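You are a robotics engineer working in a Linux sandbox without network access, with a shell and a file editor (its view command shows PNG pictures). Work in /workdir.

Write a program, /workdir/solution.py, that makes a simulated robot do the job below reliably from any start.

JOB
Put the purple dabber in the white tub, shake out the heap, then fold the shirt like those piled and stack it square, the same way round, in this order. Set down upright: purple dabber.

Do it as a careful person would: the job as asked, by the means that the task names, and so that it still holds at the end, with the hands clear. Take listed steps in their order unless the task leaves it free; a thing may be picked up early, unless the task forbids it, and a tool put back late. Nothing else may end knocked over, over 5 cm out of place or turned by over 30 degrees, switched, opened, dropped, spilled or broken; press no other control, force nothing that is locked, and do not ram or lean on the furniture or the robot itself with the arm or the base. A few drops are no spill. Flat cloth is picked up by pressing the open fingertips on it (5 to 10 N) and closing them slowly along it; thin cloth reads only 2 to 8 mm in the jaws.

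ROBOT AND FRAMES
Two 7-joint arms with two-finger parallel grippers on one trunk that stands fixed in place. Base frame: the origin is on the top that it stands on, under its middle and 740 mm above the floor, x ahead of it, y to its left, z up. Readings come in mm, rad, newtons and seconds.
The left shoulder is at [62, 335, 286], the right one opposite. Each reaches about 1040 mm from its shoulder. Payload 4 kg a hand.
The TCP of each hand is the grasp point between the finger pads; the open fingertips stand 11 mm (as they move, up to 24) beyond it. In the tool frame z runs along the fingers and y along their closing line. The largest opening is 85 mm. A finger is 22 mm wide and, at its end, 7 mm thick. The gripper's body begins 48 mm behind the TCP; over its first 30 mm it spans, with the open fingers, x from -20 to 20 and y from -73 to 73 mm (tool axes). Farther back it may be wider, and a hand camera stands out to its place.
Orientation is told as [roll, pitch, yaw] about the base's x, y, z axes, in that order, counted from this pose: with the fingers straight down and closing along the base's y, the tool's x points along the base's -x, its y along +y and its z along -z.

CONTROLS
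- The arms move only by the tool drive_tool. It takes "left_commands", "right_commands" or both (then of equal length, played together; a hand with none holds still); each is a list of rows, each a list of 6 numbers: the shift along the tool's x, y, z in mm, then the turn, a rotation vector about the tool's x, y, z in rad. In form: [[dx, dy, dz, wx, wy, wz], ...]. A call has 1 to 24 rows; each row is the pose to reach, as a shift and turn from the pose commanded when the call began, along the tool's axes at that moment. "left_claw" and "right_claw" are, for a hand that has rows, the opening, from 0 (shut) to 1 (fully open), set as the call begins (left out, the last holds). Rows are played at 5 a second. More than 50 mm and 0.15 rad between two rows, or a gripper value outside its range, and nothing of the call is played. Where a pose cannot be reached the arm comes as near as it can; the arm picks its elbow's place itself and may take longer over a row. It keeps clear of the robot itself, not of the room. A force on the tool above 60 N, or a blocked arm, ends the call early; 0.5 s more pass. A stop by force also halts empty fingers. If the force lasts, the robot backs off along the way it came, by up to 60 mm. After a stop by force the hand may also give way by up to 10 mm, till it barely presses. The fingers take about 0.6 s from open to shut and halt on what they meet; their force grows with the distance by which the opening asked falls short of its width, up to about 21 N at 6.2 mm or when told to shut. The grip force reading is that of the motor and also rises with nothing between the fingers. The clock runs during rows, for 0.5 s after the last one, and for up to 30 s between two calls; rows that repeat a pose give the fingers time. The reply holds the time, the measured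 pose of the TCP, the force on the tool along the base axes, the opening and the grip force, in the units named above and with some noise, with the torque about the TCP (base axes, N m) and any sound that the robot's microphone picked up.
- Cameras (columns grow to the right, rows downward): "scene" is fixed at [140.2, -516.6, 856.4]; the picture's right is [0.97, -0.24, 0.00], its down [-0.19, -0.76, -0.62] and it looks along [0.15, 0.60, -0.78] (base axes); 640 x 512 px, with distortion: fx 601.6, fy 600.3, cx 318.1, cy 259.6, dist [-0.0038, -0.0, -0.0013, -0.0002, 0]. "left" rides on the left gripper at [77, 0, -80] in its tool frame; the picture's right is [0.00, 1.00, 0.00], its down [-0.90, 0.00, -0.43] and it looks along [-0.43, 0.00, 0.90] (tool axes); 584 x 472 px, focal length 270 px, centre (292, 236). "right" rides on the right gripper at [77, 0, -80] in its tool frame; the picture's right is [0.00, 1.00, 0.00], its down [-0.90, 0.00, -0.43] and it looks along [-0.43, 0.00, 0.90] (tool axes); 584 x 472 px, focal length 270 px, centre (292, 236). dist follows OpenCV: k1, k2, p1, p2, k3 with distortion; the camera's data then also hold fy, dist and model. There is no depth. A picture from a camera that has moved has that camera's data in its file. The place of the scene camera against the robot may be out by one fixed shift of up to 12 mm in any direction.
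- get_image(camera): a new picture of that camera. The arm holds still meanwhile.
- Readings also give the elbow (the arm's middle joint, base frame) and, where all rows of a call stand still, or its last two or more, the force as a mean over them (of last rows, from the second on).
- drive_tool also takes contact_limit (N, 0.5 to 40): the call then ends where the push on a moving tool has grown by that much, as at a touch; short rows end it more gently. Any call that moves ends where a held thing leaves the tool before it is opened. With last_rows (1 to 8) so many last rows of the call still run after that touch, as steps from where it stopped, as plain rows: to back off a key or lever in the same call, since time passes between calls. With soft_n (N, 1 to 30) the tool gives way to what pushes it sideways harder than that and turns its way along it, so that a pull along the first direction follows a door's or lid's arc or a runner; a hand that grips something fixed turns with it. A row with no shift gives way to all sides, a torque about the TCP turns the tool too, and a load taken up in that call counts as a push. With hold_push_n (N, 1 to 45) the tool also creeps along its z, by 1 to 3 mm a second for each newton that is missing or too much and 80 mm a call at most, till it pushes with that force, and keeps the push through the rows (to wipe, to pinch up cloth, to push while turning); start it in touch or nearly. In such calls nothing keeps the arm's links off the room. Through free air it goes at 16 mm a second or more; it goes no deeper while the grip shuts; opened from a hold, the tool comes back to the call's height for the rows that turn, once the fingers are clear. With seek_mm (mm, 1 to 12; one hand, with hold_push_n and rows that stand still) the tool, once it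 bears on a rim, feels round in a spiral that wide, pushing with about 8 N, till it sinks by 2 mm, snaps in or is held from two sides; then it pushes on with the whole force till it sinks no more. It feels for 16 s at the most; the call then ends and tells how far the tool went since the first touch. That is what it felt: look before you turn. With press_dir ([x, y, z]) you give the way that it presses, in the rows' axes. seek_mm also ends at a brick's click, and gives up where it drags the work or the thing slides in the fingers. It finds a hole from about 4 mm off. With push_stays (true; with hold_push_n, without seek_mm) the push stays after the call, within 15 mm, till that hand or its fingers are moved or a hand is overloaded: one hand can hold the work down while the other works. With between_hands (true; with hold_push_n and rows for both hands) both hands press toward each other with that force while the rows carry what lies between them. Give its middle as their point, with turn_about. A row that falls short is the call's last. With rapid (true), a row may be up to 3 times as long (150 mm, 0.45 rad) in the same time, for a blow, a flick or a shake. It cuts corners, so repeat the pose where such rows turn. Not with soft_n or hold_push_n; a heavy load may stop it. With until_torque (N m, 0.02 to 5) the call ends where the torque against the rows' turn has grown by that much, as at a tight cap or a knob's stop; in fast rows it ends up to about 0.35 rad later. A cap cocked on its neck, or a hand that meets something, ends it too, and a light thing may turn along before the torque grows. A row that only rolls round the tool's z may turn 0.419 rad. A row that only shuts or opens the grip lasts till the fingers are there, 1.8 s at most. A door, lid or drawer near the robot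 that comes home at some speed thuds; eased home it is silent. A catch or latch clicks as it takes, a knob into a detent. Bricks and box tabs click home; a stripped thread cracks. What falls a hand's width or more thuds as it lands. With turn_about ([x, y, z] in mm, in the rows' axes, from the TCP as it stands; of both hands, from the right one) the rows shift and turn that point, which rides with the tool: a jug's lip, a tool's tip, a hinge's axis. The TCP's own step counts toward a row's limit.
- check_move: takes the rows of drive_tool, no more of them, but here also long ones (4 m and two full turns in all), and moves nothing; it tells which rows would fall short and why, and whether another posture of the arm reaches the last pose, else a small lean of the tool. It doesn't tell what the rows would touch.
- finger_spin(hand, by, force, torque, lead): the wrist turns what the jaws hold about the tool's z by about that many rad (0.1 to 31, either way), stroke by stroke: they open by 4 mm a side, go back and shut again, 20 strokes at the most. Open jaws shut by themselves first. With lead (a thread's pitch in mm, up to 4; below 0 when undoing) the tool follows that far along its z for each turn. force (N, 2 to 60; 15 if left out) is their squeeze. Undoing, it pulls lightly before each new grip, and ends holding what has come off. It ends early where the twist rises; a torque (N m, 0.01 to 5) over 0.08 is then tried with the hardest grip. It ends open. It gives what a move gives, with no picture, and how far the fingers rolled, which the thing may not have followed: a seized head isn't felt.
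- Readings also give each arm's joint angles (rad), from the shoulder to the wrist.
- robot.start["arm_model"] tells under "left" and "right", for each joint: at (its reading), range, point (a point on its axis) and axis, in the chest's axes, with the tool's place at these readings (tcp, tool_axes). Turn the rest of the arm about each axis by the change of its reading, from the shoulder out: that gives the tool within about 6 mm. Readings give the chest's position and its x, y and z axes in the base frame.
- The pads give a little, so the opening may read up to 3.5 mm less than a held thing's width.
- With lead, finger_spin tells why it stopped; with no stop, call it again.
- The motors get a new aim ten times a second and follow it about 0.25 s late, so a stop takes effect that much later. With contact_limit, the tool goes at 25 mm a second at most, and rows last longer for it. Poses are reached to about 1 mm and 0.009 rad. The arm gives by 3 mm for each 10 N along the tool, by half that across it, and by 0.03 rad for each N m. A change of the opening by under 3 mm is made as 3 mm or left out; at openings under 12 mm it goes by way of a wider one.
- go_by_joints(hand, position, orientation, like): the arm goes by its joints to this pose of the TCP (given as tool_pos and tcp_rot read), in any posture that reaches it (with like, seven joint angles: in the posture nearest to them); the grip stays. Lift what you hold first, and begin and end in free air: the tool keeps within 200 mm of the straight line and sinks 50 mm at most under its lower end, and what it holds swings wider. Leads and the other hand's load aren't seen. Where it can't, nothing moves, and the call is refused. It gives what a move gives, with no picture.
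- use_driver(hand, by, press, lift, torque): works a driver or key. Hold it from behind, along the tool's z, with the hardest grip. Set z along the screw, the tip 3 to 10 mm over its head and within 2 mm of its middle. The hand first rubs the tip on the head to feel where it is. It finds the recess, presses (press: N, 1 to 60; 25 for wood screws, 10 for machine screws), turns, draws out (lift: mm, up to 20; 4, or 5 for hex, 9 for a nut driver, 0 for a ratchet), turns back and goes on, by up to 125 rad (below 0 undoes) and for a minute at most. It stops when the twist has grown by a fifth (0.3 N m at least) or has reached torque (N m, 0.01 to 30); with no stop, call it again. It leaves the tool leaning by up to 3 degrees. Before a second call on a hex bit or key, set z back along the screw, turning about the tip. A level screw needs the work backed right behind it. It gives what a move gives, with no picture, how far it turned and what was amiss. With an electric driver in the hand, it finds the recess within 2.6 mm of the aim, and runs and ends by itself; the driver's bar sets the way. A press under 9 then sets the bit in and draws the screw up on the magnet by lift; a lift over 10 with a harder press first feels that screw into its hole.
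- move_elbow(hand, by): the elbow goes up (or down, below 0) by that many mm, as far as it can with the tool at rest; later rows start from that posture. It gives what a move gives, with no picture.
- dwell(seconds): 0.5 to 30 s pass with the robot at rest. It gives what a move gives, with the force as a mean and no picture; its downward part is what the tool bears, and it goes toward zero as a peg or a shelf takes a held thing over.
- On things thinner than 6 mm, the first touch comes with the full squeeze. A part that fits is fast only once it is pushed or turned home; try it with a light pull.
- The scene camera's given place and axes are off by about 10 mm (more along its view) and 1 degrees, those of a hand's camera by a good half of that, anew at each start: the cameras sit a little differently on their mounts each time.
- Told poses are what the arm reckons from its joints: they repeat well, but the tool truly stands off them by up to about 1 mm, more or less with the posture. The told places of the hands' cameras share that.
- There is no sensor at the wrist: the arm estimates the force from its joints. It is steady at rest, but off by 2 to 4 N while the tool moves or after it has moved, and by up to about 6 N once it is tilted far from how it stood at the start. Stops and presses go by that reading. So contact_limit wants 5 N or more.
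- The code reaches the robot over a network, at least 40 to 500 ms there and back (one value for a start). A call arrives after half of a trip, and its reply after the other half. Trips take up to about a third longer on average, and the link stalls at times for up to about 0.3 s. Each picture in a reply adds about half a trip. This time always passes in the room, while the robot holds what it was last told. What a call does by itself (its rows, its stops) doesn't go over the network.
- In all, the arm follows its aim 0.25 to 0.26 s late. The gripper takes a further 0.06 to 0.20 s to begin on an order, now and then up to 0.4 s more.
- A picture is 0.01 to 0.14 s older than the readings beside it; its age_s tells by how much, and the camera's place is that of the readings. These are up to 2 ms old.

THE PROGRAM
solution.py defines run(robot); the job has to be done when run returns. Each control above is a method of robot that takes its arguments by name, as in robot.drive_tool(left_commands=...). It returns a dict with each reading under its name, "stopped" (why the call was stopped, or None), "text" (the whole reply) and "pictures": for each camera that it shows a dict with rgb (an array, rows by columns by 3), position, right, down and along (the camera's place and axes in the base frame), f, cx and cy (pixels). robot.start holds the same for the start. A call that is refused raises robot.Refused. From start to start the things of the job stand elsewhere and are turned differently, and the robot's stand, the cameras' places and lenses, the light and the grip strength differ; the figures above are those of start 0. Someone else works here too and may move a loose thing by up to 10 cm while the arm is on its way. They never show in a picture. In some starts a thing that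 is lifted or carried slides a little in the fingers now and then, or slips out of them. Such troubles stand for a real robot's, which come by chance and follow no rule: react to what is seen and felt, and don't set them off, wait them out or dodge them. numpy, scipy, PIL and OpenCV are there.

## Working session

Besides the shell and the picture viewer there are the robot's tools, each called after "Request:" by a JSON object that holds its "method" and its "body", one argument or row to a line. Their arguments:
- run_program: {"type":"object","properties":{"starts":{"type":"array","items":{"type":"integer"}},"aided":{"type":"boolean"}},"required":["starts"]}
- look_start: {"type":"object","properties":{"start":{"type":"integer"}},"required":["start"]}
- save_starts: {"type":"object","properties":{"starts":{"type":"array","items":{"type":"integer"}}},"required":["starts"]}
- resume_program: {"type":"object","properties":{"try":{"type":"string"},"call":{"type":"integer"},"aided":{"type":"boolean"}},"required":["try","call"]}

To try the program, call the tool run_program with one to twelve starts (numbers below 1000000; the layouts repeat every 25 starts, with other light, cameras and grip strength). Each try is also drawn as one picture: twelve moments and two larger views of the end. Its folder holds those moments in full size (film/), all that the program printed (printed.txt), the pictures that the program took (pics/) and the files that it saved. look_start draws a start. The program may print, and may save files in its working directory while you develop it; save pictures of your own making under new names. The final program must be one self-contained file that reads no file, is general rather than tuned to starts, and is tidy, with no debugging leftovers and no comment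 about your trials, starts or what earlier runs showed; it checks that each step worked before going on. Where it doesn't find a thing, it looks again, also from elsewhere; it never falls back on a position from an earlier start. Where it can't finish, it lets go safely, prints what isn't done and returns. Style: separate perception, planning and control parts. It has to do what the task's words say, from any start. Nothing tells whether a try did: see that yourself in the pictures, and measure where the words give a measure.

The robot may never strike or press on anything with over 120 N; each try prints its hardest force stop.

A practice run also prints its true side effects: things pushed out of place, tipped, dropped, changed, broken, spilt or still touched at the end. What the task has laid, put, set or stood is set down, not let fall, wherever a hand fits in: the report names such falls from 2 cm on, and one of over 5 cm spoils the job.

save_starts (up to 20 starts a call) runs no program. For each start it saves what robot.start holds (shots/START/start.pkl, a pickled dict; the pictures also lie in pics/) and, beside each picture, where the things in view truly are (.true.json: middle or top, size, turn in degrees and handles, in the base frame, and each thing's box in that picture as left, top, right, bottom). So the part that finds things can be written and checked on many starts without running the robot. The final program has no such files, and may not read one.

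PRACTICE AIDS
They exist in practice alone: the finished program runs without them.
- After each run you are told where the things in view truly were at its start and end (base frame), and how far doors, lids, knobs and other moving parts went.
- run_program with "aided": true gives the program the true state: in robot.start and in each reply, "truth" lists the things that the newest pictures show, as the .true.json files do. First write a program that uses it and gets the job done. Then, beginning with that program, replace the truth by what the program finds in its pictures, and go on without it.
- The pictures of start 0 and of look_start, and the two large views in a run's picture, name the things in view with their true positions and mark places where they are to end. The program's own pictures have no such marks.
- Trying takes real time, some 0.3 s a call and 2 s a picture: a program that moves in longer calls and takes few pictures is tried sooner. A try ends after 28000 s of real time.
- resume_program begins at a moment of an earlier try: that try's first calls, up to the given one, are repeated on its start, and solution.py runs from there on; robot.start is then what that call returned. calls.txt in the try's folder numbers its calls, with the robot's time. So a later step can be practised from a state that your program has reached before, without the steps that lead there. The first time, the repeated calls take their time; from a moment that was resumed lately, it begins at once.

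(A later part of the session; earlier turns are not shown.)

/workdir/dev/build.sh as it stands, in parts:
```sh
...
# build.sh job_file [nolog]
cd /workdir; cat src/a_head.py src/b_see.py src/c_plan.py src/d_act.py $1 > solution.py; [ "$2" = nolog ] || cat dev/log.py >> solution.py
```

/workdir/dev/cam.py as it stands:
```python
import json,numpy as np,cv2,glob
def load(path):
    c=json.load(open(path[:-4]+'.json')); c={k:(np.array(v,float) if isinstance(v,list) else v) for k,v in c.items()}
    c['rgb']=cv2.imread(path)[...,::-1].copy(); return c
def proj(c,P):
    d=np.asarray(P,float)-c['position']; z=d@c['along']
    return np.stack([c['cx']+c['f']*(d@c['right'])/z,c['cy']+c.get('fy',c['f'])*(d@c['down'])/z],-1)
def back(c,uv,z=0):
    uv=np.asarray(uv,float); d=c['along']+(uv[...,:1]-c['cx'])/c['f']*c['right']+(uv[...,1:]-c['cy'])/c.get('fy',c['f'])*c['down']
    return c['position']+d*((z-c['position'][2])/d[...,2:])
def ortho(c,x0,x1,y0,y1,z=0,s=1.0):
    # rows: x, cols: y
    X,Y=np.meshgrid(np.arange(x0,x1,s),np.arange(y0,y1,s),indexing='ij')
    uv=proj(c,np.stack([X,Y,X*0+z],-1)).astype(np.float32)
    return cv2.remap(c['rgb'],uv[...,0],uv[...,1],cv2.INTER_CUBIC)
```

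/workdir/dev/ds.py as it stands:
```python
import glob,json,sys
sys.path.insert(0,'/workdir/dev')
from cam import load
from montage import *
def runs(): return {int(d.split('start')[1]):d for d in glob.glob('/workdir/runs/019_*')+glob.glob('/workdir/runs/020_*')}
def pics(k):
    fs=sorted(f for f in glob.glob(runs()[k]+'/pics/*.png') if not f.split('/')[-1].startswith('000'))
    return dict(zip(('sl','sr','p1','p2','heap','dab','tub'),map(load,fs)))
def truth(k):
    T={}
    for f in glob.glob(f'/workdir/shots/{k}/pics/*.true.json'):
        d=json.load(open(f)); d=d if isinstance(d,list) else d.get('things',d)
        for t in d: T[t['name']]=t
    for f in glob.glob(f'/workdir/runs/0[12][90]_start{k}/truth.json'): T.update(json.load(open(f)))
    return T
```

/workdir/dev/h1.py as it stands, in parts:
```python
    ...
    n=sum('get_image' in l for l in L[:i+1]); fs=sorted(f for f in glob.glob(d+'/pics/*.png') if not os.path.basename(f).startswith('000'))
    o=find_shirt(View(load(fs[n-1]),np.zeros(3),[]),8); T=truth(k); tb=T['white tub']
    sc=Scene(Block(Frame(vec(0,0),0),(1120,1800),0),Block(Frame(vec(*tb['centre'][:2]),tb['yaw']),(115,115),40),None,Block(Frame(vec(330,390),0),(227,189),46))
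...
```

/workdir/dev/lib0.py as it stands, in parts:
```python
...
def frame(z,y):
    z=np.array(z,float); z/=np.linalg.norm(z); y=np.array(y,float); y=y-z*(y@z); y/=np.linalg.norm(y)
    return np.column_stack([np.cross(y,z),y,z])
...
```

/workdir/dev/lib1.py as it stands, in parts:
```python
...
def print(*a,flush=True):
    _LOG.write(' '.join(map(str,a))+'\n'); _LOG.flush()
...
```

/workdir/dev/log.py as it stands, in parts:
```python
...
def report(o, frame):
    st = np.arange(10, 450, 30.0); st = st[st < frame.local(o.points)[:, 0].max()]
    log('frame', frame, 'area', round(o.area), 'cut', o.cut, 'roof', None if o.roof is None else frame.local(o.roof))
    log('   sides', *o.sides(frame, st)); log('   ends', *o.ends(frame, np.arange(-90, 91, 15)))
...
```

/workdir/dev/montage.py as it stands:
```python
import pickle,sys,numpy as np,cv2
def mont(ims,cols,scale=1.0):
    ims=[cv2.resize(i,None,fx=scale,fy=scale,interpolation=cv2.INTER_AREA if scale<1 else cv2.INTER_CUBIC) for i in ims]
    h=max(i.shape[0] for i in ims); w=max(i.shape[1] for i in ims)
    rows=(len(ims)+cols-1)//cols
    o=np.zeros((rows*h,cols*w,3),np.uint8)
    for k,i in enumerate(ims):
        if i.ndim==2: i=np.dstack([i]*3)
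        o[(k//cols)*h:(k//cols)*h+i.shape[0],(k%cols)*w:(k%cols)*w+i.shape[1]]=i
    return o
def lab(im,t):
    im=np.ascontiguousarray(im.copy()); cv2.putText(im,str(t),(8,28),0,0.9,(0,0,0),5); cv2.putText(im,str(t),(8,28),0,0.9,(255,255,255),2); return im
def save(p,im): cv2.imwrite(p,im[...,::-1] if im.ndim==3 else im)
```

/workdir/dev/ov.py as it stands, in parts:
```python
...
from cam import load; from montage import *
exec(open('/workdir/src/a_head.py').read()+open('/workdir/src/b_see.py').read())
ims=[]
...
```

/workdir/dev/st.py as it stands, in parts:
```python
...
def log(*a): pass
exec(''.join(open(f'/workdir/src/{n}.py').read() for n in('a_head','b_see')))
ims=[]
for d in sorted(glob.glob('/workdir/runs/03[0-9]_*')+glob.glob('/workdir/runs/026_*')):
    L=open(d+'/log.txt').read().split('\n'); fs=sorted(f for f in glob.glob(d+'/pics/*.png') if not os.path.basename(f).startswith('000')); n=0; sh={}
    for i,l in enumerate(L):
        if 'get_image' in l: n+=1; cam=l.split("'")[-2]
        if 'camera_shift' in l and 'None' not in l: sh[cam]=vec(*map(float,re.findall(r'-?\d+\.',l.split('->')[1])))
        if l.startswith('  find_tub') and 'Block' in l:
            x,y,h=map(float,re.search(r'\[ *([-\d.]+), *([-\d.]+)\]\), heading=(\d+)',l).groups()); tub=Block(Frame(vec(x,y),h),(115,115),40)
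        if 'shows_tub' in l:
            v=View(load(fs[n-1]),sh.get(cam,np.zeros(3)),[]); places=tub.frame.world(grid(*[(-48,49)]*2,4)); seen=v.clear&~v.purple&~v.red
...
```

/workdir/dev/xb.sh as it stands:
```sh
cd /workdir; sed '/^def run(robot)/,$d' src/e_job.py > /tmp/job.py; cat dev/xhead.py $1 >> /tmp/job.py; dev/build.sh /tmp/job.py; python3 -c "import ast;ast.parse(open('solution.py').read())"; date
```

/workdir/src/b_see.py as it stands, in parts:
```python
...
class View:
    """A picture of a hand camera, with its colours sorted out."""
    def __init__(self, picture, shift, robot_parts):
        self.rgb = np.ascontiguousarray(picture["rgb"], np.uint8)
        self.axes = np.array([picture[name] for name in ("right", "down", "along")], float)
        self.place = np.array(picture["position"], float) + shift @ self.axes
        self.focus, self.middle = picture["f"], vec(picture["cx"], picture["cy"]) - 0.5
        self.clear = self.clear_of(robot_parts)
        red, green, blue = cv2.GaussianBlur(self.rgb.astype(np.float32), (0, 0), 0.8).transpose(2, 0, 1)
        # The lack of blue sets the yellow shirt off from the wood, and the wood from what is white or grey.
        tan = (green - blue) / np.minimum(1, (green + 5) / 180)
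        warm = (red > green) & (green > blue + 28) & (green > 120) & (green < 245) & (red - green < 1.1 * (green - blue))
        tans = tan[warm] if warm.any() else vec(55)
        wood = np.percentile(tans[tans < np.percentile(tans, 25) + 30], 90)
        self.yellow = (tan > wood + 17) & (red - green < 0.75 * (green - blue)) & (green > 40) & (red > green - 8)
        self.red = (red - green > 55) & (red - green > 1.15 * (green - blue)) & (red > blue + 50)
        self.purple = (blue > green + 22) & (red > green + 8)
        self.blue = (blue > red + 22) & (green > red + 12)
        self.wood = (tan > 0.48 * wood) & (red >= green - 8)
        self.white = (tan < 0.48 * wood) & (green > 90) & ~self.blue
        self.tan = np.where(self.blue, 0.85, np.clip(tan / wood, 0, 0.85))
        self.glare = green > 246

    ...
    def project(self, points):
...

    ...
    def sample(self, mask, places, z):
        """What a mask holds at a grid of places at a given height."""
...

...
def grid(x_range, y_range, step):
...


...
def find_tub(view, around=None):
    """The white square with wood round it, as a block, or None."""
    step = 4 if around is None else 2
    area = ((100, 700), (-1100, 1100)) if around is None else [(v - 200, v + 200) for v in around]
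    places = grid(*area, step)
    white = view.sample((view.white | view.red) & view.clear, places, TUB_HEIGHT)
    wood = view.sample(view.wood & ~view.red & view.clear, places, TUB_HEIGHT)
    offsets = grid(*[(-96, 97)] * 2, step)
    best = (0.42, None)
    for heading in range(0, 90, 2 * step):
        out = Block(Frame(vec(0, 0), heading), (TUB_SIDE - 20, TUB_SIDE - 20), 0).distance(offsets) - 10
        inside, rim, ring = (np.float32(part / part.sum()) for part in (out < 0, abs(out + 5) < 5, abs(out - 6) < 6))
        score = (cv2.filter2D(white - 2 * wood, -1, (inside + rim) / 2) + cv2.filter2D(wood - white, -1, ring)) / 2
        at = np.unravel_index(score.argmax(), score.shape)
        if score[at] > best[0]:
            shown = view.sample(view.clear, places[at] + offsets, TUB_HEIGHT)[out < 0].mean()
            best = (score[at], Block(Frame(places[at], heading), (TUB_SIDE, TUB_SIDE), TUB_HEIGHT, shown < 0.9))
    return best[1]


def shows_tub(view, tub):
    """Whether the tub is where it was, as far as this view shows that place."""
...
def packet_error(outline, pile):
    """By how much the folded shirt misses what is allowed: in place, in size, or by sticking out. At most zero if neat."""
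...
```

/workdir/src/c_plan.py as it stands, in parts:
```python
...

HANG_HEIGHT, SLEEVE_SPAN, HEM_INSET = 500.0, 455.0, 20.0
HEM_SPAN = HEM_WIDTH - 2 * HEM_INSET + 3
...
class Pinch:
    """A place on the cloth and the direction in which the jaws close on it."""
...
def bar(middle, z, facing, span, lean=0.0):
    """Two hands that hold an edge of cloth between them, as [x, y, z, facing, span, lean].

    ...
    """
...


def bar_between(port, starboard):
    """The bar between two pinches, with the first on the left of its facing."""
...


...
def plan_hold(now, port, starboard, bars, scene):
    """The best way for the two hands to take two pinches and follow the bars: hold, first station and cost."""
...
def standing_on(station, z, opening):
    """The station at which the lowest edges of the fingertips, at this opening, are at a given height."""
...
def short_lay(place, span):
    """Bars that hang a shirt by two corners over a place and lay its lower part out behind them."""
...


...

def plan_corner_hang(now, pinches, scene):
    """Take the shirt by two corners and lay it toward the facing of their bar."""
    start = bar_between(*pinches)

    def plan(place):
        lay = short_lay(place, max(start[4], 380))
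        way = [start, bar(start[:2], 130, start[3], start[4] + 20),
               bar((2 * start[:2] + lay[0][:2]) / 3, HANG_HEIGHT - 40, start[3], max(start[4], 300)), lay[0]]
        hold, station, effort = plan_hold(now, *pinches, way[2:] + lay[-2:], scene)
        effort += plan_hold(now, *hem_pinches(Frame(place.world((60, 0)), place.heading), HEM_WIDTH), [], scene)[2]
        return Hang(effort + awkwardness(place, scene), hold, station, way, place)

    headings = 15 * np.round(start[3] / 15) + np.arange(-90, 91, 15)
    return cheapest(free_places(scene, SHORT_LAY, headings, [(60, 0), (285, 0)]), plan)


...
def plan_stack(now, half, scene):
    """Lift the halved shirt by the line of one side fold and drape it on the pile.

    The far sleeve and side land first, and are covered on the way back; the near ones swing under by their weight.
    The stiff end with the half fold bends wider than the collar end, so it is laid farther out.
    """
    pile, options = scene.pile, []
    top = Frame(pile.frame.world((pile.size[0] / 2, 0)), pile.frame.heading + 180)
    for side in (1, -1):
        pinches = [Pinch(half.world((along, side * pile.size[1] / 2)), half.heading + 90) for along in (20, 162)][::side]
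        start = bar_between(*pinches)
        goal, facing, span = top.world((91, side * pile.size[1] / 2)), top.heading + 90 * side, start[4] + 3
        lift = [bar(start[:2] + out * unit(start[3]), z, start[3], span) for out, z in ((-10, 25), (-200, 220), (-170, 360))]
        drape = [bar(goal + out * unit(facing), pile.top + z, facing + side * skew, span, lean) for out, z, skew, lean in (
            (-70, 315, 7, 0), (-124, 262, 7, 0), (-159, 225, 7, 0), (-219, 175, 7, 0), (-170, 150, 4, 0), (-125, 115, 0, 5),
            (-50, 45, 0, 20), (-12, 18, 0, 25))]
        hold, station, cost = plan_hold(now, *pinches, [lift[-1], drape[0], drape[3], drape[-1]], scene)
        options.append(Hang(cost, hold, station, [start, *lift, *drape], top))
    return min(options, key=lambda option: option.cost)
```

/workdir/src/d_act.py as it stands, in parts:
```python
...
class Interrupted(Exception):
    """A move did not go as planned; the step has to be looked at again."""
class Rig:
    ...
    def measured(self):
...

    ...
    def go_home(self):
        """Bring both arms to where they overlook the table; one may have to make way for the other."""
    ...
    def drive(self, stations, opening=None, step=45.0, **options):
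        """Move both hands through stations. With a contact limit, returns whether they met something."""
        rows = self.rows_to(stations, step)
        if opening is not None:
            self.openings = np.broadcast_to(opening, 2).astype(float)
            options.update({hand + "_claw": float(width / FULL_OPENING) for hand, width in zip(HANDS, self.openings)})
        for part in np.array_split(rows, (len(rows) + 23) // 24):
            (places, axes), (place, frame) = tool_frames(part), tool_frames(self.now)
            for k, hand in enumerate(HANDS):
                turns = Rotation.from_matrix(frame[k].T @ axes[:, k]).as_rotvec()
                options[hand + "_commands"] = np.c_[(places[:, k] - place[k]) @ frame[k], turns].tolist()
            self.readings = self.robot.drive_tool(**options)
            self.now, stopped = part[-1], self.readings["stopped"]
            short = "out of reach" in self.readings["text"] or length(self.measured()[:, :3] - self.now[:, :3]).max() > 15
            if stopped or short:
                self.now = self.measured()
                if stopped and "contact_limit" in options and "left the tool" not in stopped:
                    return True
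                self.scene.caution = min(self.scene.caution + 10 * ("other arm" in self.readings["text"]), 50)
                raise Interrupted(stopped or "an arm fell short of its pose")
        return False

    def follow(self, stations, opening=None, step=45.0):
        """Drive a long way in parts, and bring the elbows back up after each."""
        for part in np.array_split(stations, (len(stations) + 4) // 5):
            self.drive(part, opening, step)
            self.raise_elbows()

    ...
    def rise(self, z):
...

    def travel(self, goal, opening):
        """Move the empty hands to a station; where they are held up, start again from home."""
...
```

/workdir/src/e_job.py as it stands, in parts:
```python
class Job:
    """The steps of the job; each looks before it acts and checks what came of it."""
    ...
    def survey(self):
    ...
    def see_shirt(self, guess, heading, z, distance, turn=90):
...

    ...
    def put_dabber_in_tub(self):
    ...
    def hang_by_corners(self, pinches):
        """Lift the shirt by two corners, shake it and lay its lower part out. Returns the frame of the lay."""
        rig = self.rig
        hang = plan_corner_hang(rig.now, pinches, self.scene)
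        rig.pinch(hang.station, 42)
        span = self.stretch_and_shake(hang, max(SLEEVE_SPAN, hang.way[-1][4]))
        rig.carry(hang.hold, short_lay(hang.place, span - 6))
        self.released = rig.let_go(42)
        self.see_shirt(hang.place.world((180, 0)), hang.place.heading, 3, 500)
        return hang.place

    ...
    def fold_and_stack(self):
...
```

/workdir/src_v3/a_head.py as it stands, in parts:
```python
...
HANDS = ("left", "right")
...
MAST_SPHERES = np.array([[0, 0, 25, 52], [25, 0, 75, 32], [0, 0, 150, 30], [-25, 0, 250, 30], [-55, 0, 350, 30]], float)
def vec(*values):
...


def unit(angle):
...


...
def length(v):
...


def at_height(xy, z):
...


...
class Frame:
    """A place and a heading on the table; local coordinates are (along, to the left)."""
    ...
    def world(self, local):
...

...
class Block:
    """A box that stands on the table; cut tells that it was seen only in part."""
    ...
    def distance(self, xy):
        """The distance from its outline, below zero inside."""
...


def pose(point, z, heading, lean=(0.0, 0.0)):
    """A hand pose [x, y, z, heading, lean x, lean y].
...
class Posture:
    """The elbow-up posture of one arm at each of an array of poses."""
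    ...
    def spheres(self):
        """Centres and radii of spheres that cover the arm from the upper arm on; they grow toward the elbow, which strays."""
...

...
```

View /workdir/viz/s.png

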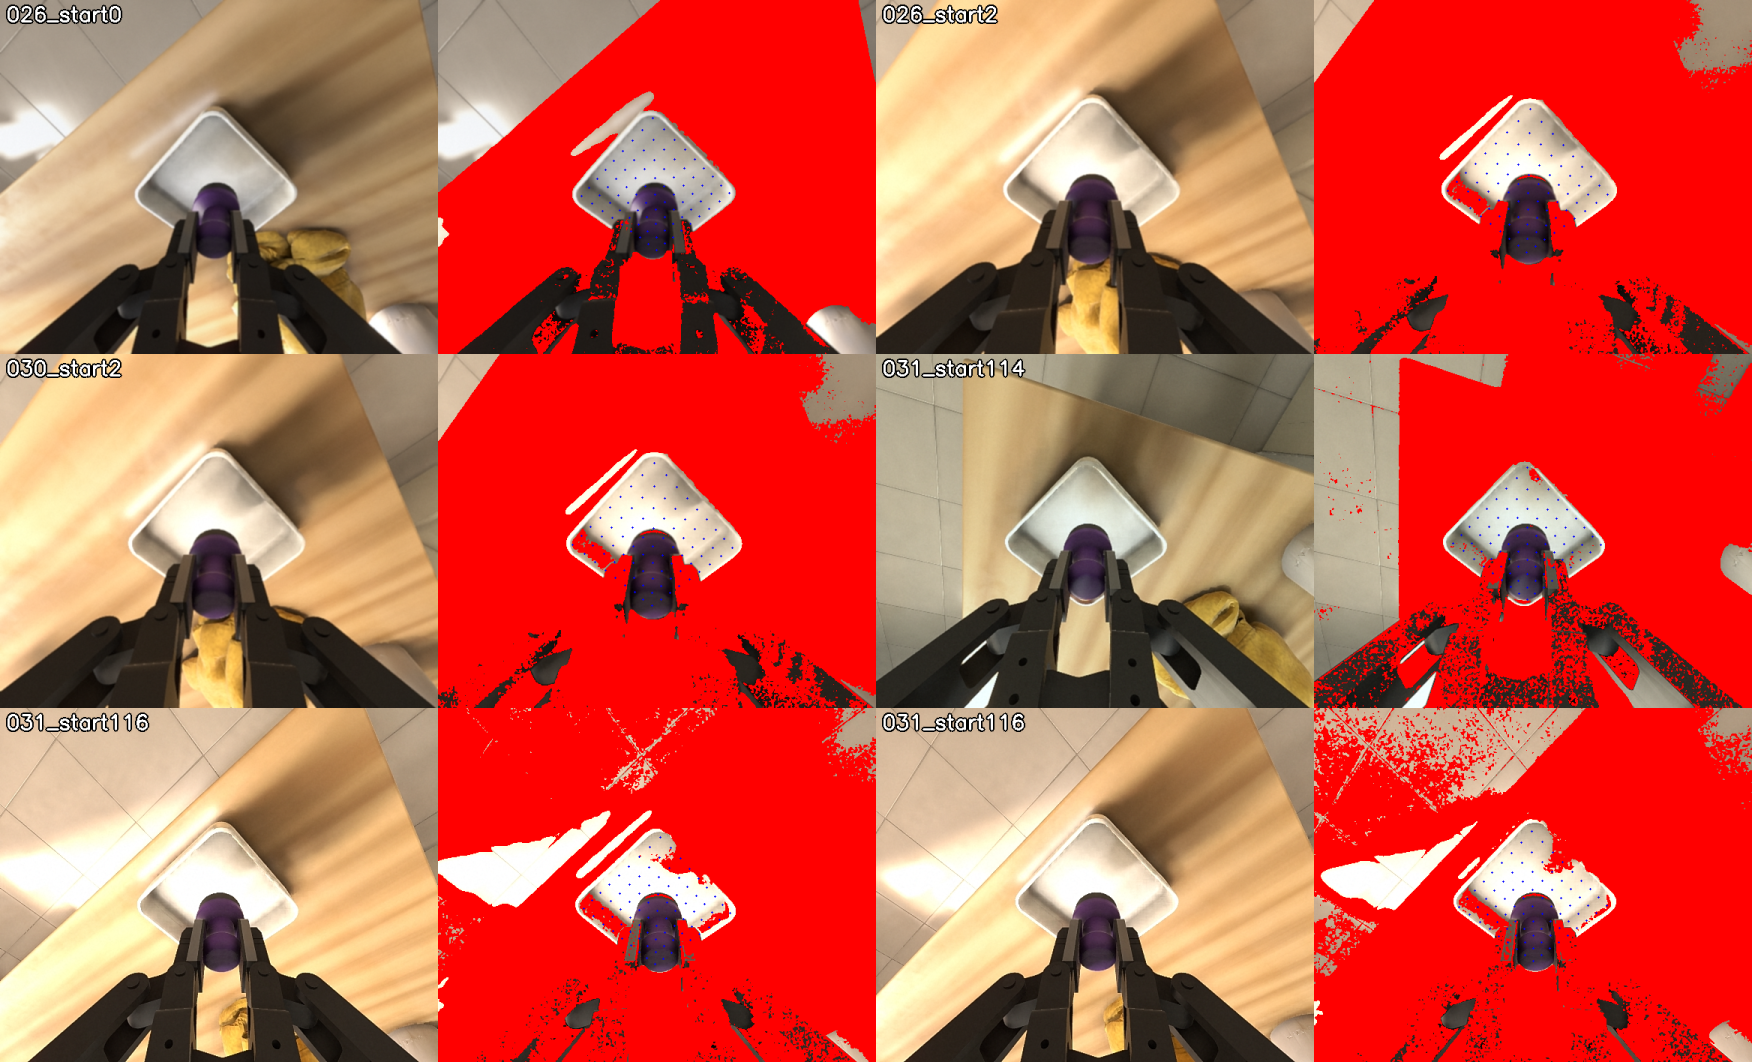

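```bash
cd /workdir/dev; cat > st2.py <<'E'
import sys,glob,re,os,pickle; sys.path.insert(0,'/workdir/dev')
from cam import load; from montage import *
def log(*a): pass
exec(''.join(open(f'/workdir/src/{n}.py').read() for n in('a_head','b_see')).replace("self.glare = green > 246","self.glare = green > 246; self.raw=tan; self.level=wood; self.g=green"))
from ds import truth
items=[]
for d in sorted(glob.glob('/workdir/runs/03[0-9]_*')+glob.glob('/workdir/runs/026_*')):
    L=open(d+'/log.txt').read().split('\n'); fs=sorted(f for f in glob.glob(d+'/pics/*.png') if not os.path.basename(f).startswith('000')); n=0; sh={}
    k=int(d.split('start')[1]); tb=truth(k%25)['white tub']; tub=Block(Frame(vec(*tb['centre'][:2]),tb['yaw']),(115,115),40); done=set()
    for i,l in enumerate(L):
        if 'get_image' in l: n+=1; cam=l.split("'")[-2]; what=l.split()[1]
        if 'camera_shift' in l and 'None' not in l: sh[cam]=vec(*map(float,re.findall(r'-?\d+\.',l.split('->')[1])))
        kind='held' if 'shows_tub' in l else ('look' if 'see_tub' in what else 'survey') if l.startswith('  find_tub') else None if 'get_image' in l or not l.startswith('  ') else None
        if kind in('held','look') and (kind,cam) not in done:
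            done.add((kind,cam)); items.append((os.path.basename(d),kind,fs[n-1],sh.get(cam,np.zeros(3)),tb))
    for f,cam in zip(fs[:2],HANDS): items.append((os.path.basename(d),'survey',f,sh.get(cam,np.zeros(3)),tb))
pickle.dump(items,open('/tmp/tubs.pkl','wb'))
rows=[]
for name,kind,f,sh,tb in items:
    if kind=='survey': continue
    tub=Block(Frame(vec(*tb['centre'][:2]),tb['yaw']),(115,115),40)
    v=View(load(f),sh,[]); P=tub.frame.world(grid(*[(-90,91)]*2,3)); D=tub.distance(P); ok=v.sample(v.clear&~v.purple&~v.red&(v.g>90),P,40)>0.99
    t=v.sample(v.raw,P,40); rows.append((v.level,name,kind,np.percentile(t[ok&(D<-8)],[50,90,97]),np.percentile(t[ok&(D>8)],[10,25,50])))
for r in sorted(rows,key=lambda r:r[0])[::2]: print(f'{r[0]:.0f}',r[1],r[2],r[3].round(),r[4].round())
E
python3 st2.py
```

```text
45 026_start3 look [-1.  4.  7.] [22. 34. 37.]
46 030_start5 look [0. 5. 9.] [32. 38. 42.]
46 026_start10 look [ 2.  6. 11.] [32. 37. 42.]
47 026_start3 held [-0.  2.  7.] [12. 31. 36.]
47 026_start10 held [ 4.  9. 12.] [22. 33. 38.]
49 026_start22 held [ 7. 11. 15.] [35. 37. 40.]
49 031_start112 held [ 5.  9. 14.] [27. 36. 41.]
50 026_start22 look [ 4.  8. 13.] [36. 39. 43.]
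51 031_start113 held [ 5. 12. 13.] [34. 37. 40.]
52 031_start113 look [ 3.  7. 10.] [40. 43. 46.]
53 030_start16 look [ 6. 10. 12.] [30. 42. 47.]
53 031_start107 look [ 3. 13. 35.] [39. 42. 46.]
53 026_start14 look [11. 15. 19.] [39. 45. 49.]
54 030_start13 look [ 6. 12. 32.] [40. 44. 47.]
54 026_start20 look [ 4. 14. 17.] [26. 42. 46.]
54 031_start123 held [ 5. 12. 16.] [38. 41. 45.]
55 026_start4 held [11. 21. 22.] [39. 44. 46.]
55 031_start122 look [ 9. 13. 36.] [41. 45. 48.]
55 026_start0 held [ 8. 16. 18.] [32. 40. 42.]
56 031_start114 look [12. 20. 29.] [43. 49. 53.]
56 030_start7 held [14. 19. 21.] [41. 45. 48.]
56 026_start1 look [ 6. 13. 16.] [26. 44. 47.]
57 031_start120 held [11. 16. 19.] [27. 41. 47.]
58 026_start7 look [14. 17. 22.] [47. 50. 53.]
58 031_start109 held [10. 20. 21.] [21. 45. 52.]
58 031_start113 look [10. 13. 52.] [46. 49. 51.]
58 031_start123 look [ 0. 11. 54.] [37. 46. 49.]
59 031_start121 look [ 9. 18. 20.] [47. 50. 52.]
59 031_start109 look [ 9. 20. 51.] [43. 50. 53.]
59 031_start116 held [10. 30. 31.] [ 9. 33. 60.]
60 031_start116 look [14. 19. 22.] [25. 36. 50.]
60 030_start13 held [20. 24. 26.] [44. 48. 52.]
62 031_start120 look [21. 23. 24.] [48. 52. 55.]
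64 030_start2 look [24. 26. 28.] [52. 55. 59.]
64 026_start2 held [25. 29. 32.] [49. 54. 58.]
64 026_start2 look [20. 27. 32.] [53. 57. 60.]
66 026_start0 look [ 8. 12. 16.] [40. 44. 48.]
```

```bash
cd /workdir/dev; cat > pk.py <<'E'
"""pk.py RUN: the final packet in the true pile frame"""
import sys,re,glob,ast,json,os,numpy as np
from ds import truth
np.set_printoptions(precision=0,suppress=True,linewidth=220)
EXTRA={12:([308,315],103),20:([307,424],81),21:([308,401],92),23:([377,433],103),16:([382,431],87),7:([283,477],82),9:([316,421],97)}
rows=[]
for d in sorted(glob.glob(f'/workdir/runs/{sys.argv[1]}_start*')):
    k=int(d.split('start')[1]); t=truth(k%25).get('folded blue painting shirt'); c,yaw=(t['centre'][:2],t['yaw']) if t else EXTRA.get(k%25,(None,0))
    L=open(d+'/log.txt').read().split('\n'); i=[i for i,l in enumerate(L) if l.startswith('packet_error')]
    if not i or c is None: print(k,'-'); continue
    i=i[-1]; T=[ast.literal_eval(l[9:].strip()) for l in L[:i] if l.startswith('   truth')]
    h=np.radians(yaw+90); A=np.array([[np.cos(h),np.sin(h)],[-np.sin(h),np.cos(h)]]); f=lambda p:(np.atleast_2d(p)[:,:2]-c)@A.T
    x,y,hh=map(float,re.search(r'\[ *([-\d.]+), *([-\d.]+)\]\), heading=(?:np.float64\()?([-\d.]+)',L[i-3]).groups()); o=f([x,y])[0]+[114.5,0]
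    E=np.array(re.findall(r'-?\d+',L[i-1]),float).reshape(2,-1); S=np.array(re.findall(r'-?\d+',L[i-2]),float).reshape(2,-1)
    s=f'{k} frame off {o} {hh-yaw-90:+.0f}deg | seen: fold {np.median(E[0]):.0f} min {E[0].min():.0f} tips {E[1].max():.0f} right {np.median(S[0]):.0f} {S[0].min():.0f} left {np.median(S[1]):.0f} {S[1].max():.0f} err {float(L[i].split()[1]):.0f}'
    r=[*o,np.median(E[0]),E[1].max(),np.median(S[0]),np.median(S[1])]
    if T:
        T=T[-1]; C=f(T['corners']); C=C[np.argsort(C[:,0])]; s+=f" | true: ends {C[:2,0].mean():.0f} {C[2:,0].mean():.0f} sides {np.sort(C[:,1])} mid {f(T['centre'])[0]} neck {f(T['neck'])[0]} top {T['top_z']}"
        r+=[C[:2,0].mean(),C[2:,0].mean(),*f(T['centre'])[0],*f(T['neck'])[0],T['top_z']]
    print(s); rows.append(r)
print('mean',np.mean(rows,0),'\nsd',np.std(rows,0))
E
python3 pk.py 031; python3 pk.py 030; grep -a -A2 '^frame' ../runs/031*/log.txt | grep -a -B2 'ends' | grep -av '^--' | awk 'NR%3==0' | sed 's/.*_start//; s/.log.txt-   ends.*\] \[/ /; s/\.//g' 
```

```text
104 frame off [5. 3.] -1deg | seen: fold 1 min -5 tips 239 right -94 -96 left 97 104 err -7 | true: ends -107 102 sides [-96. -83.  89. 109.] mid [-6.  2.] neck [116.  13.] top 90
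107 frame off [-0. -2.] +1deg | seen: fold 0 min -8 tips 224 right -104 -111 left 102 103 err -2 | true: ends -113 87 sides [-107.  -80.   91.   92.] mid [-16.  -1.] neck [98. -6.] top 82
109 frame off [-3. -5.] +1deg | seen: fold -9 min -15 tips 218 right -104 -106 left 97 98 err -3 | true: ends -125 78 sides [-100.  -98.   90.   94.] mid [-27.  -5.] neck [90. -3.] top 79
110 frame off [-3.  3.] -1deg | seen: fold -6 min -14 tips 220 right -100 -104 left 100 102 err -5 | true: ends -115 83 sides [-99. -78.  99. 101.] mid [-21.   4.] neck [93. -4.] top 91
112 frame off [-2. -1.] +2deg | seen: fold -6 min -8 tips 227 right -90 -98 left 93 96 err -6 | true: ends -114 92 sides [-93. -85.  78.  90.] mid [-15.   0.] neck [102.   1.] top 85
113 frame off [-0. -6.] +2deg | seen: fold -9 min -16 tips 226 right -102 -104 left 103 106 err -4 | true: ends -123 82 sides [-106.  -99.   89.   89.] mid [-24.  -4.] neck [99. -2.] top 80
114 frame off [-1. -6.] +2deg | seen: fold -7 min -14 tips 224 right -97 -100 left 92 94 err -7 | true: ends -123 88 sides [-96. -91.  59.  91.] mid [-20.  -4.] neck [97.  3.] top 90
116 frame off [-2. -7.] +2deg | seen: fold 3 min -0 tips 232 right -102 -106 left 94 97 err -7 | true: ends -109 97 sides [-88. -82.  83.  92.] mid [-12.  -4.] neck [ 98. -10.] top 91
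120 frame off [ 2. -3.] +1deg | seen: fold -4 min -7 tips 230 right -96 -107 left 102 106 err -6 | true: ends -112 94 sides [-99. -79.  84. 103.] mid [-14.  -0.] neck [103.   8.] top 87
121 frame off [ 0. -0.] +0deg | seen: fold -5 min -13 tips 217 right -103 -107 left 97 99 err -6 | true: ends -117 90 sides [-97. -82.  87.  94.] mid [-22.  -3.] neck [89. -1.] top 87
122 frame off [-1. -5.] +1deg | seen: fold 5 min 0 tips 235 right -98 -99 left 94 95 err -7 | true: ends -105 95 sides [-87. -85.  84.  94.] mid [-10.  -5.] neck [106.  -3.] top 94
123 frame off [-1. -1.] +1deg | seen: fold -5 min -7 tips 224 right -100 -110 left 98 101 err -3 | true: ends -113 84 sides [-101.  -82.   91.  105.] mid [-18.  -1.] neck [101.  14.] top 82
mean [  -1.   -2.   -4.  226.  -99.   97. -115.   89.  -17.   -2.   99.    1.   86.] 
sd [2. 3. 4. 6. 4. 4. 6. 7. 6. 3. 7. 7. 5.]
1 frame off [-2. -0.] +0deg | seen: fold -9 min -23 tips 214 right -94 -99 left 97 101 err -1 | true: ends -126 78 sides [-82. -69.  93.  95.] mid [-26.   2.] neck [89. -8.] top 90
13 frame off [1. 3.] +0deg | seen: fold -19 min -36 tips 238 right -98 -108 left 92 94 err 11 | true: ends -130 107 sides [-78. -73.  89.  95.] mid [-33.  -4.] neck [112.   7.] top 79
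16 frame off [-1.  1.] +1deg | seen: fold -4 min -8 tips 227 right -88 -97 left 101 103 err -9 | true: ends -108 98 sides [-93. -52.  90.  94.] mid [-7.  5.] neck [105.   2.] top 98
2 frame off [-0. -4.] +2deg | seen: fold 1 min -5 tips 227 right -88 -92 left 96 97 err -10 | true: ends -113 95 sides [-87. -67.  90.  94.] mid [-11.   2.] neck [103. -11.] top 81
5 frame off [4. 0.] +1deg | seen: fold 1 min -7 tips 231 right -90 -91 left 98 99 err -9 | true: ends -108 97 sides [-84. -76.  92.  93.] mid [-11.   3.] neck [105.  -5.] top 92
7 frame off [-2. -2.] +0deg | seen: fold -3 min -11 tips 233 right -84 -91 left 101 106 err -8 | true: ends -105 106 sides [-89. -62.  81.  96.] mid [-14.   0.] neck [107.  -8.] top 96
mean [   0.   -0.   -6.  228.  -90.   98. -115.   97.  -17.    1.  104.   -4.   89.] 
sd [ 2.  2.  7.  7.  5.  3. 10. 10.  9.  3.  7.  6.  7.]
104 414 420 429 422 418 418 419 422 427 428 417 409 403]
104 218 224 235 235 228 225 225 226 229 237 227 218 211]
104 220 226 231 239 238 235 235 235 235 235 235 224 215]
107 415 422 434 426 423 420 419 424 430 433 423 416 409]
107 205 211 223 219 214 213 211 215 219 219 210 203 201]
107 176 201 219 218 213 211 210 213 220 224 216 208 205]
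109 412 419 432 424 419 417 417 419 421 423 417 410 400]
109 208 213 220 226 221 217 216 216 218 225 218 208 202]
109 204 209 216 212 210 207 207 207 210 218 210 206 200]
110 408 416 421 414 409 407 410 409 417 407 403 397 391]
110 208 215 226 220 215 213 212 215 219 226 217 210 203]
110 203 210 220 213 209 208 206 208 212 219 208 208 205]
112 411 419 424 418 413 412 413 416 418 416 409 403 397]
112 210 216 227 226 218 216 217 218 222 230 218 212 207]
112 207 211 217 221 216 213 214 214 218 227 219 217 209]
113 408 416 426 424 420 417 417 416 419 424 414 407 399]
113 212 220 228 230 226 223 222 224 227 232 221 213 206]
113 195 202 211 212 210 209 211 214 220 226 217 213 205]
114 417 422 432 423 416 415 417 419 427 422 413 407 401]
114 206 213 221 224 217 213 213 215 218 226 216 209 203]
114 208 212 217 224 215 211 210 210 212 219 218 212 203]
116 421 429 432 422 417 418 419 421 430 420 414 407 401]
116 211 215 220 212 212 212 211 212 218 218 209 209 209]
116 217 225 232 222 218 216 215 217 223 225 213 212 199]
120 413 417 428 422 417 417 417 417 423 424 411 406 396]
120 205 210 221 221 216 212 212 213 217 223 218 211 205]
120 182 216 221 230 227 220 216 214 216 218 227 219 214]
121 418 423 430 438 429 423 420 419 423 429 423 410 404]
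121 207 208 217 220 214 212 212 212 212 215 214 214 214]
121 191 205 213 217 209 204 203 203 205 212 212 213 214]
122 415 422 426 424 416 417 416 420 426 424 413 407 401]
122 209 216 228 224 216 215 215 217 220 228 218 212 205]
122 217 229 235 230 224 221 221 221 223 229 220 216 212]
123 412 416 423 429 419 413 411 412 412 420 413 398 392]
123 209 215 219 228 220 216 214 214 216 221 220 208 200]
123 191 209 216 224 224 218 215 212 211 212 220 211 205]
```

```bash
cd /workdir; python3 - <<'E'
def sub(f,a,b,n=1):
    s=open(f).read(); assert s.count(a)>=1,(f,a); open(f,'w').write(s.replace(a,b) if n==0 else s.replace(a,b,n))
def cut(f,a,b,new):
    s=open(f).read(); i=s.index(a); j=s.index(b,i) if b else len(s); open(f,'w').write(s[:i]+new+s[j:])
P='src/c_plan.py'; J='src/e_job.py'; S='src/b_see.py'; D='src/d_act.py'
sub(S,"self.wood = (tan > 0.48 * wood) & (red >= green - 8)","self.wood = (tan > wood - 24) & (red >= green - 8)")
sub(S,"self.white = (tan < 0.48 * wood) &","self.white = (tan < wood - 24) &")
cut(D,"            self.now, stopped = part[-1]","    def follow(",'''            stopped, text, measured = self.readings["stopped"], self.readings["text"], self.measured()
            if stopped and "contact_limit" in options and "left the tool" not in stopped:
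                way = np.linspace(np.concatenate([self.now[None], part[:-1]]), part, 40).reshape(-1, 2, 6)
                self.now = way[length(way[..., :3] - measured[:, :3]).argmin(0), [0, 1]]
                return True
            missed = np.abs(measured - part[-1]).max() > 20
            self.now = measured if stopped or missed or "out of reach" in text else part[-1]
            self.scene.caution = min(self.scene.caution + 10 * ("other arm" in text), 50)
            if stopped or missed:
                raise Interrupted(stopped or "an arm fell short of its pose")
        return False

''')
sub(P,"top.world((91, side","top.world((99, side")
sub(P,"(-70, 315, 7, 0), (-124, 262, 7, 0), (-159, 225, 7, 0), (-219, 175, 7, 0), (-170, 150, 4, 0)","(-67, 315, 5, 0), (-121, 262, 5, 0), (-156, 225, 5, 0), (-216, 175, 5, 0), (-168, 150, 3, 0)")
sub(P,'''def plan_corner_hang(now, pinches, scene):
    """Take the shirt by two corners and lay it toward the facing of their bar."""
    start = bar_between(*pinches)

    def plan(place):
        lay = short_lay(place, max(start[4], 380))
        way = [start, bar(start[:2], 130, start[3], start[4] + 20),
               bar((2 * start[:2] + lay[0][:2]) / 3, HANG_HEIGHT - 40, start[3], max(start[4], 300)), lay[0]]
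        hold, station, effort = plan_hold(now, *pinches, way[2:] + lay[-2:], scene)
''','''def plan_corner_hang(now, pinches, slack, scene):
    """Take the shirt by two corners, which have some slack between them, and lay it toward the facing of their bar."""
    start = bar_between(*pinches)

    def plan(place):
        lay = short_lay(place, SLEEVE_SPAN)
        way = [start, bar(start[:2], 130, start[3], start[4] + slack / 9),
               bar((2 * start[:2] + lay[0][:2]) / 3, HANG_HEIGHT - 40, start[3], start[4] + slack / 2),
               short_lay(place, start[4] + slack)[0]]
        hold, station, effort = plan_hold(now, *pinches, way[2:] + lay[:1] + lay[-2:], scene)
''')
sub(J,"        hang = plan_corner_hang(rig.now, pinches, self.scene)\n","        hang = plan_corner_hang(rig.now, pinches, 0 if len(self.released) else HEAP_SLACK, self.scene)\n")
sub(P,"HANG_HEIGHT, SLEEVE_SPAN, HEM_INSET = 500.0, 455.0, 20.0","HANG_HEIGHT, SLEEVE_SPAN, HEAP_SLACK, HEM_INSET = 500.0, 455.0, 180.0, 20.0")
E
cat > dev/st3.py <<'E'
import sys,pickle; sys.path.insert(0,'/workdir/dev')
from cam import load
def log(*a): pass
src=''.join(open(f'/workdir/src/{n}.py').read() for n in('a_head','b_see')).replace("    return best[1]\n\n\ndef shows_tub","    return best\n\n\ndef shows_tub").replace("best = (0.42, None)","best = (0.1, None)")
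for variant in (src,src.replace('wood - 24','0.48 * wood')):
    exec(variant); out={'look':[],'survey':[],'false':[],'held':[],'moved':[]}
    for name,kind,f,sh,tb in pickle.load(open('/tmp/tubs.pkl','rb')):
        tub=Block(Frame(vec(*tb['centre'][:2]),tb['yaw']),(115,115),40); v=View(load(f),sh,[])
        if kind=='held':
            def frac(tub):
                places=tub.frame.world(grid(*[(-48,49)]*2,4)); seen=v.clear&~v.purple&~v.red
                return v.sample(v.wood&seen,places,40).sum()/v.sample(seen,places,40).sum()
            out['held'].append(frac(tub)); out['moved'].append(min(frac(Block(Frame(tub.place+40*unit(a),tub.frame.heading),(115,115),40)) for a in range(0,360,45)))
        else:
            s,t=find_tub(v,tub.place if kind=='look' else None)
            if t is not None and length(t.place-tub.place)<25: out[kind].append(s)
            else: out['false'].append(s)
    for k,x in out.items(): print(k,len(x),np.sort(x)[:6].round(2),np.sort(x)[-6:].round(2))
E
python3 dev/st3.py
```

```text
look 43 [0.62 0.78 0.8  0.81 0.81 0.82] [0.86 0.87 0.87 0.87 0.87 0.87]
survey 34 [0.36 0.5  0.51 0.51 0.52 0.52] [0.77 0.77 0.77 0.78 0.78 0.78]
false 26 [0.32 0.32 0.33 0.34 0.34 0.35] [0.38 0.39 0.45 0.49 0.5  0.53]
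held 31 [0. 0. 0. 0. 0. 0.] [0.   0.   0.   0.   0.01 0.01]
moved 31 [0. 0. 0. 0. 0. 0.] [0.01 0.02 0.02 0.02 0.02 0.03]
look 43 [0.76 0.77 0.79 0.8  0.8  0.8 ] [0.87 0.87 0.87 0.88 0.88 0.88]
survey 36 [0.36 0.4  0.5  0.5  0.51 0.52] [0.77 0.77 0.77 0.77 0.78 0.78]
false 24 [0.3  0.3  0.31 0.31 0.31 0.32] [0.36 0.37 0.37 0.37 0.47 0.48]
held 31 [0. 0. 0. 0. 0. 0.] [0.01 0.02 0.04 0.1  0.1  0.16]
moved 31 [0. 0. 0. 0. 0. 0.] [0.05 0.05 0.07 0.08 0.09 0.12]
```

```bash
cd /workdir; cat > dev/st4.py <<'E'
import sys,pickle; sys.path.insert(0,'/workdir/dev')
from cam import load; from montage import *
def log(*a): pass
src=''.join(open(f'/workdir/src/{n}.py').read() for n in('a_head','b_see')).replace("    return best[1]\n\n\ndef shows_tub","    return best\n\n\ndef shows_tub").replace("best = (0.42, None)","best = (0.1, None)")
exec(src); ims=[]
for name,kind,f,sh,tb in pickle.load(open('/tmp/tubs.pkl','rb')):
    if kind=='held': continue
    other='left' if 'right' in f else 'right'
    parts=[*map(column,HANDS),(MAST_SPHERES[:,:3],MAST_SPHERES[:,3]),Posture(other,pose((400,300 if other=='left' else -300),396,0)).spheres()] if kind=='survey' else []
    tub=Block(Frame(vec(*tb['centre'][:2]),tb['yaw']),(115,115),40); v=View(load(f),sh,parts)
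    s,t=find_tub(v,tub.place if kind=='look' else None); good=t is not None and length(t.place-tub.place)<25
    if (not good and s>0.385) or (good and s<(0.7 if kind=='look' else 0.45)):
        im=v.rgb.copy(); im2=im.copy(); im2[v.wood]=(255,0,0); im2[~v.clear]//=2
        cv2.polylines(im,[np.int32(v.project(at_height(t.frame.world(57*np.array([(1,1),(1,-1),(-1,-1),(-1,1)])),40)))],True,(0,0,255),1)
        ims+=[lab(im[:330],f'{name} {s:.2f} {good}'),im2[:330]]
save('/workdir/viz/s.png',mont(ims[:16],4,0.75))
E
python3 dev/st4.py
```

```text
(no output)
```

View /workdir/viz/s.png

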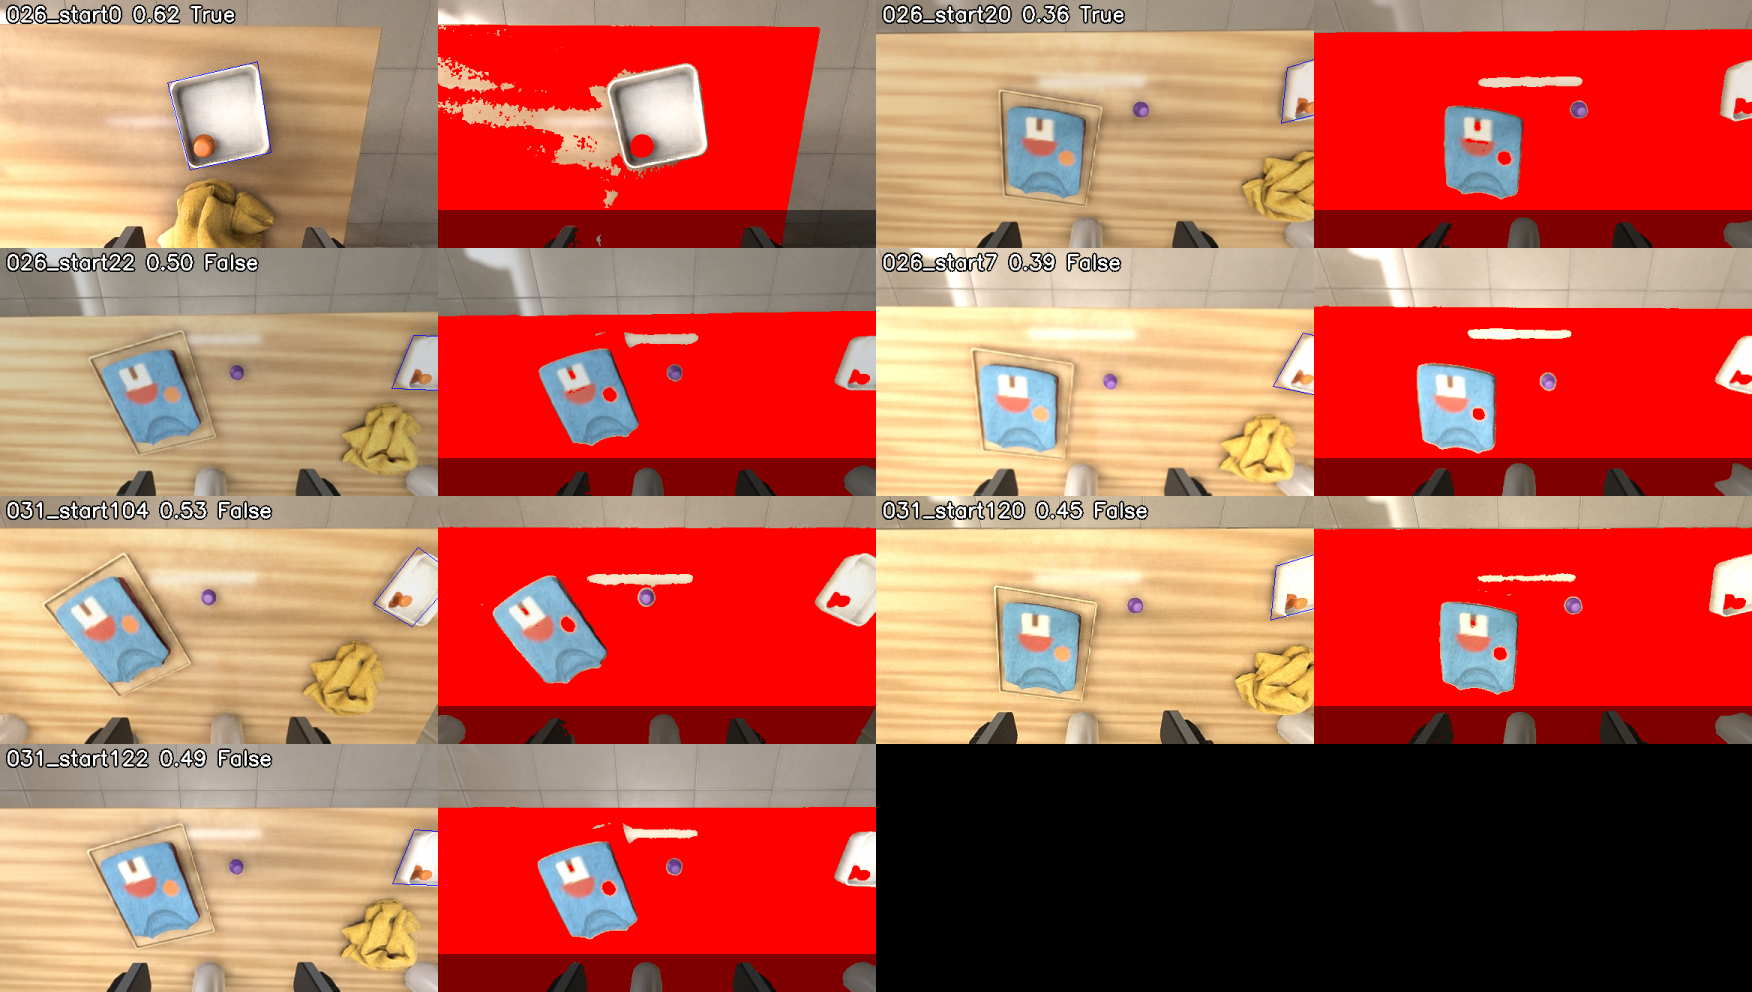

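```bash
cd /workdir; sed -i 's/wood - 24/wood - 26/g' src/b_see.py; cat > dev/x5.py <<'E'


def run(robot):
    job = Job(robot); rig, scene = job.rig, job.scene
    job.survey(); job.put_dabber_in_tub(); job.fold_and_stack()
    pile = scene.pile; top = Frame(pile.frame.world((pile.size[0] / 2, 0)), pile.frame.heading + 180)
    try:
        hold = None
        for along in (20, 70):
            pinches = [Pinch(top.world((along, side * 70)), top.heading) for side in (-1, 1)]
            hold, station, cost = plan_hold(rig.now, *pinches, [], scene)
            log('pat cost', cost)
            if along == 20: rig.travel(standing_on(station, pile.top + 90, 30), 30)
            rig.drive([standing_on(station, pile.top + z, 30) for z in (60, 30, 6, 6, 30, 60)], 30)
        rig.rise(160)
        job.see_shirt(pile.place, pile.frame.heading, 15, 370); report(job.shirt, top); log('after pat', packet_error(job.shirt, pile))
    except Interrupted as e: log('trouble pat', e)
    log('REDO')
    try: job.fold_and_stack()
    except Unfinished as e: log('trouble final', e)
    job.put_dabber_in_tub(); rig.go_home()
E
bash dev/xb.sh dev/x5.py
```

```text
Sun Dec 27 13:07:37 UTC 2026
```

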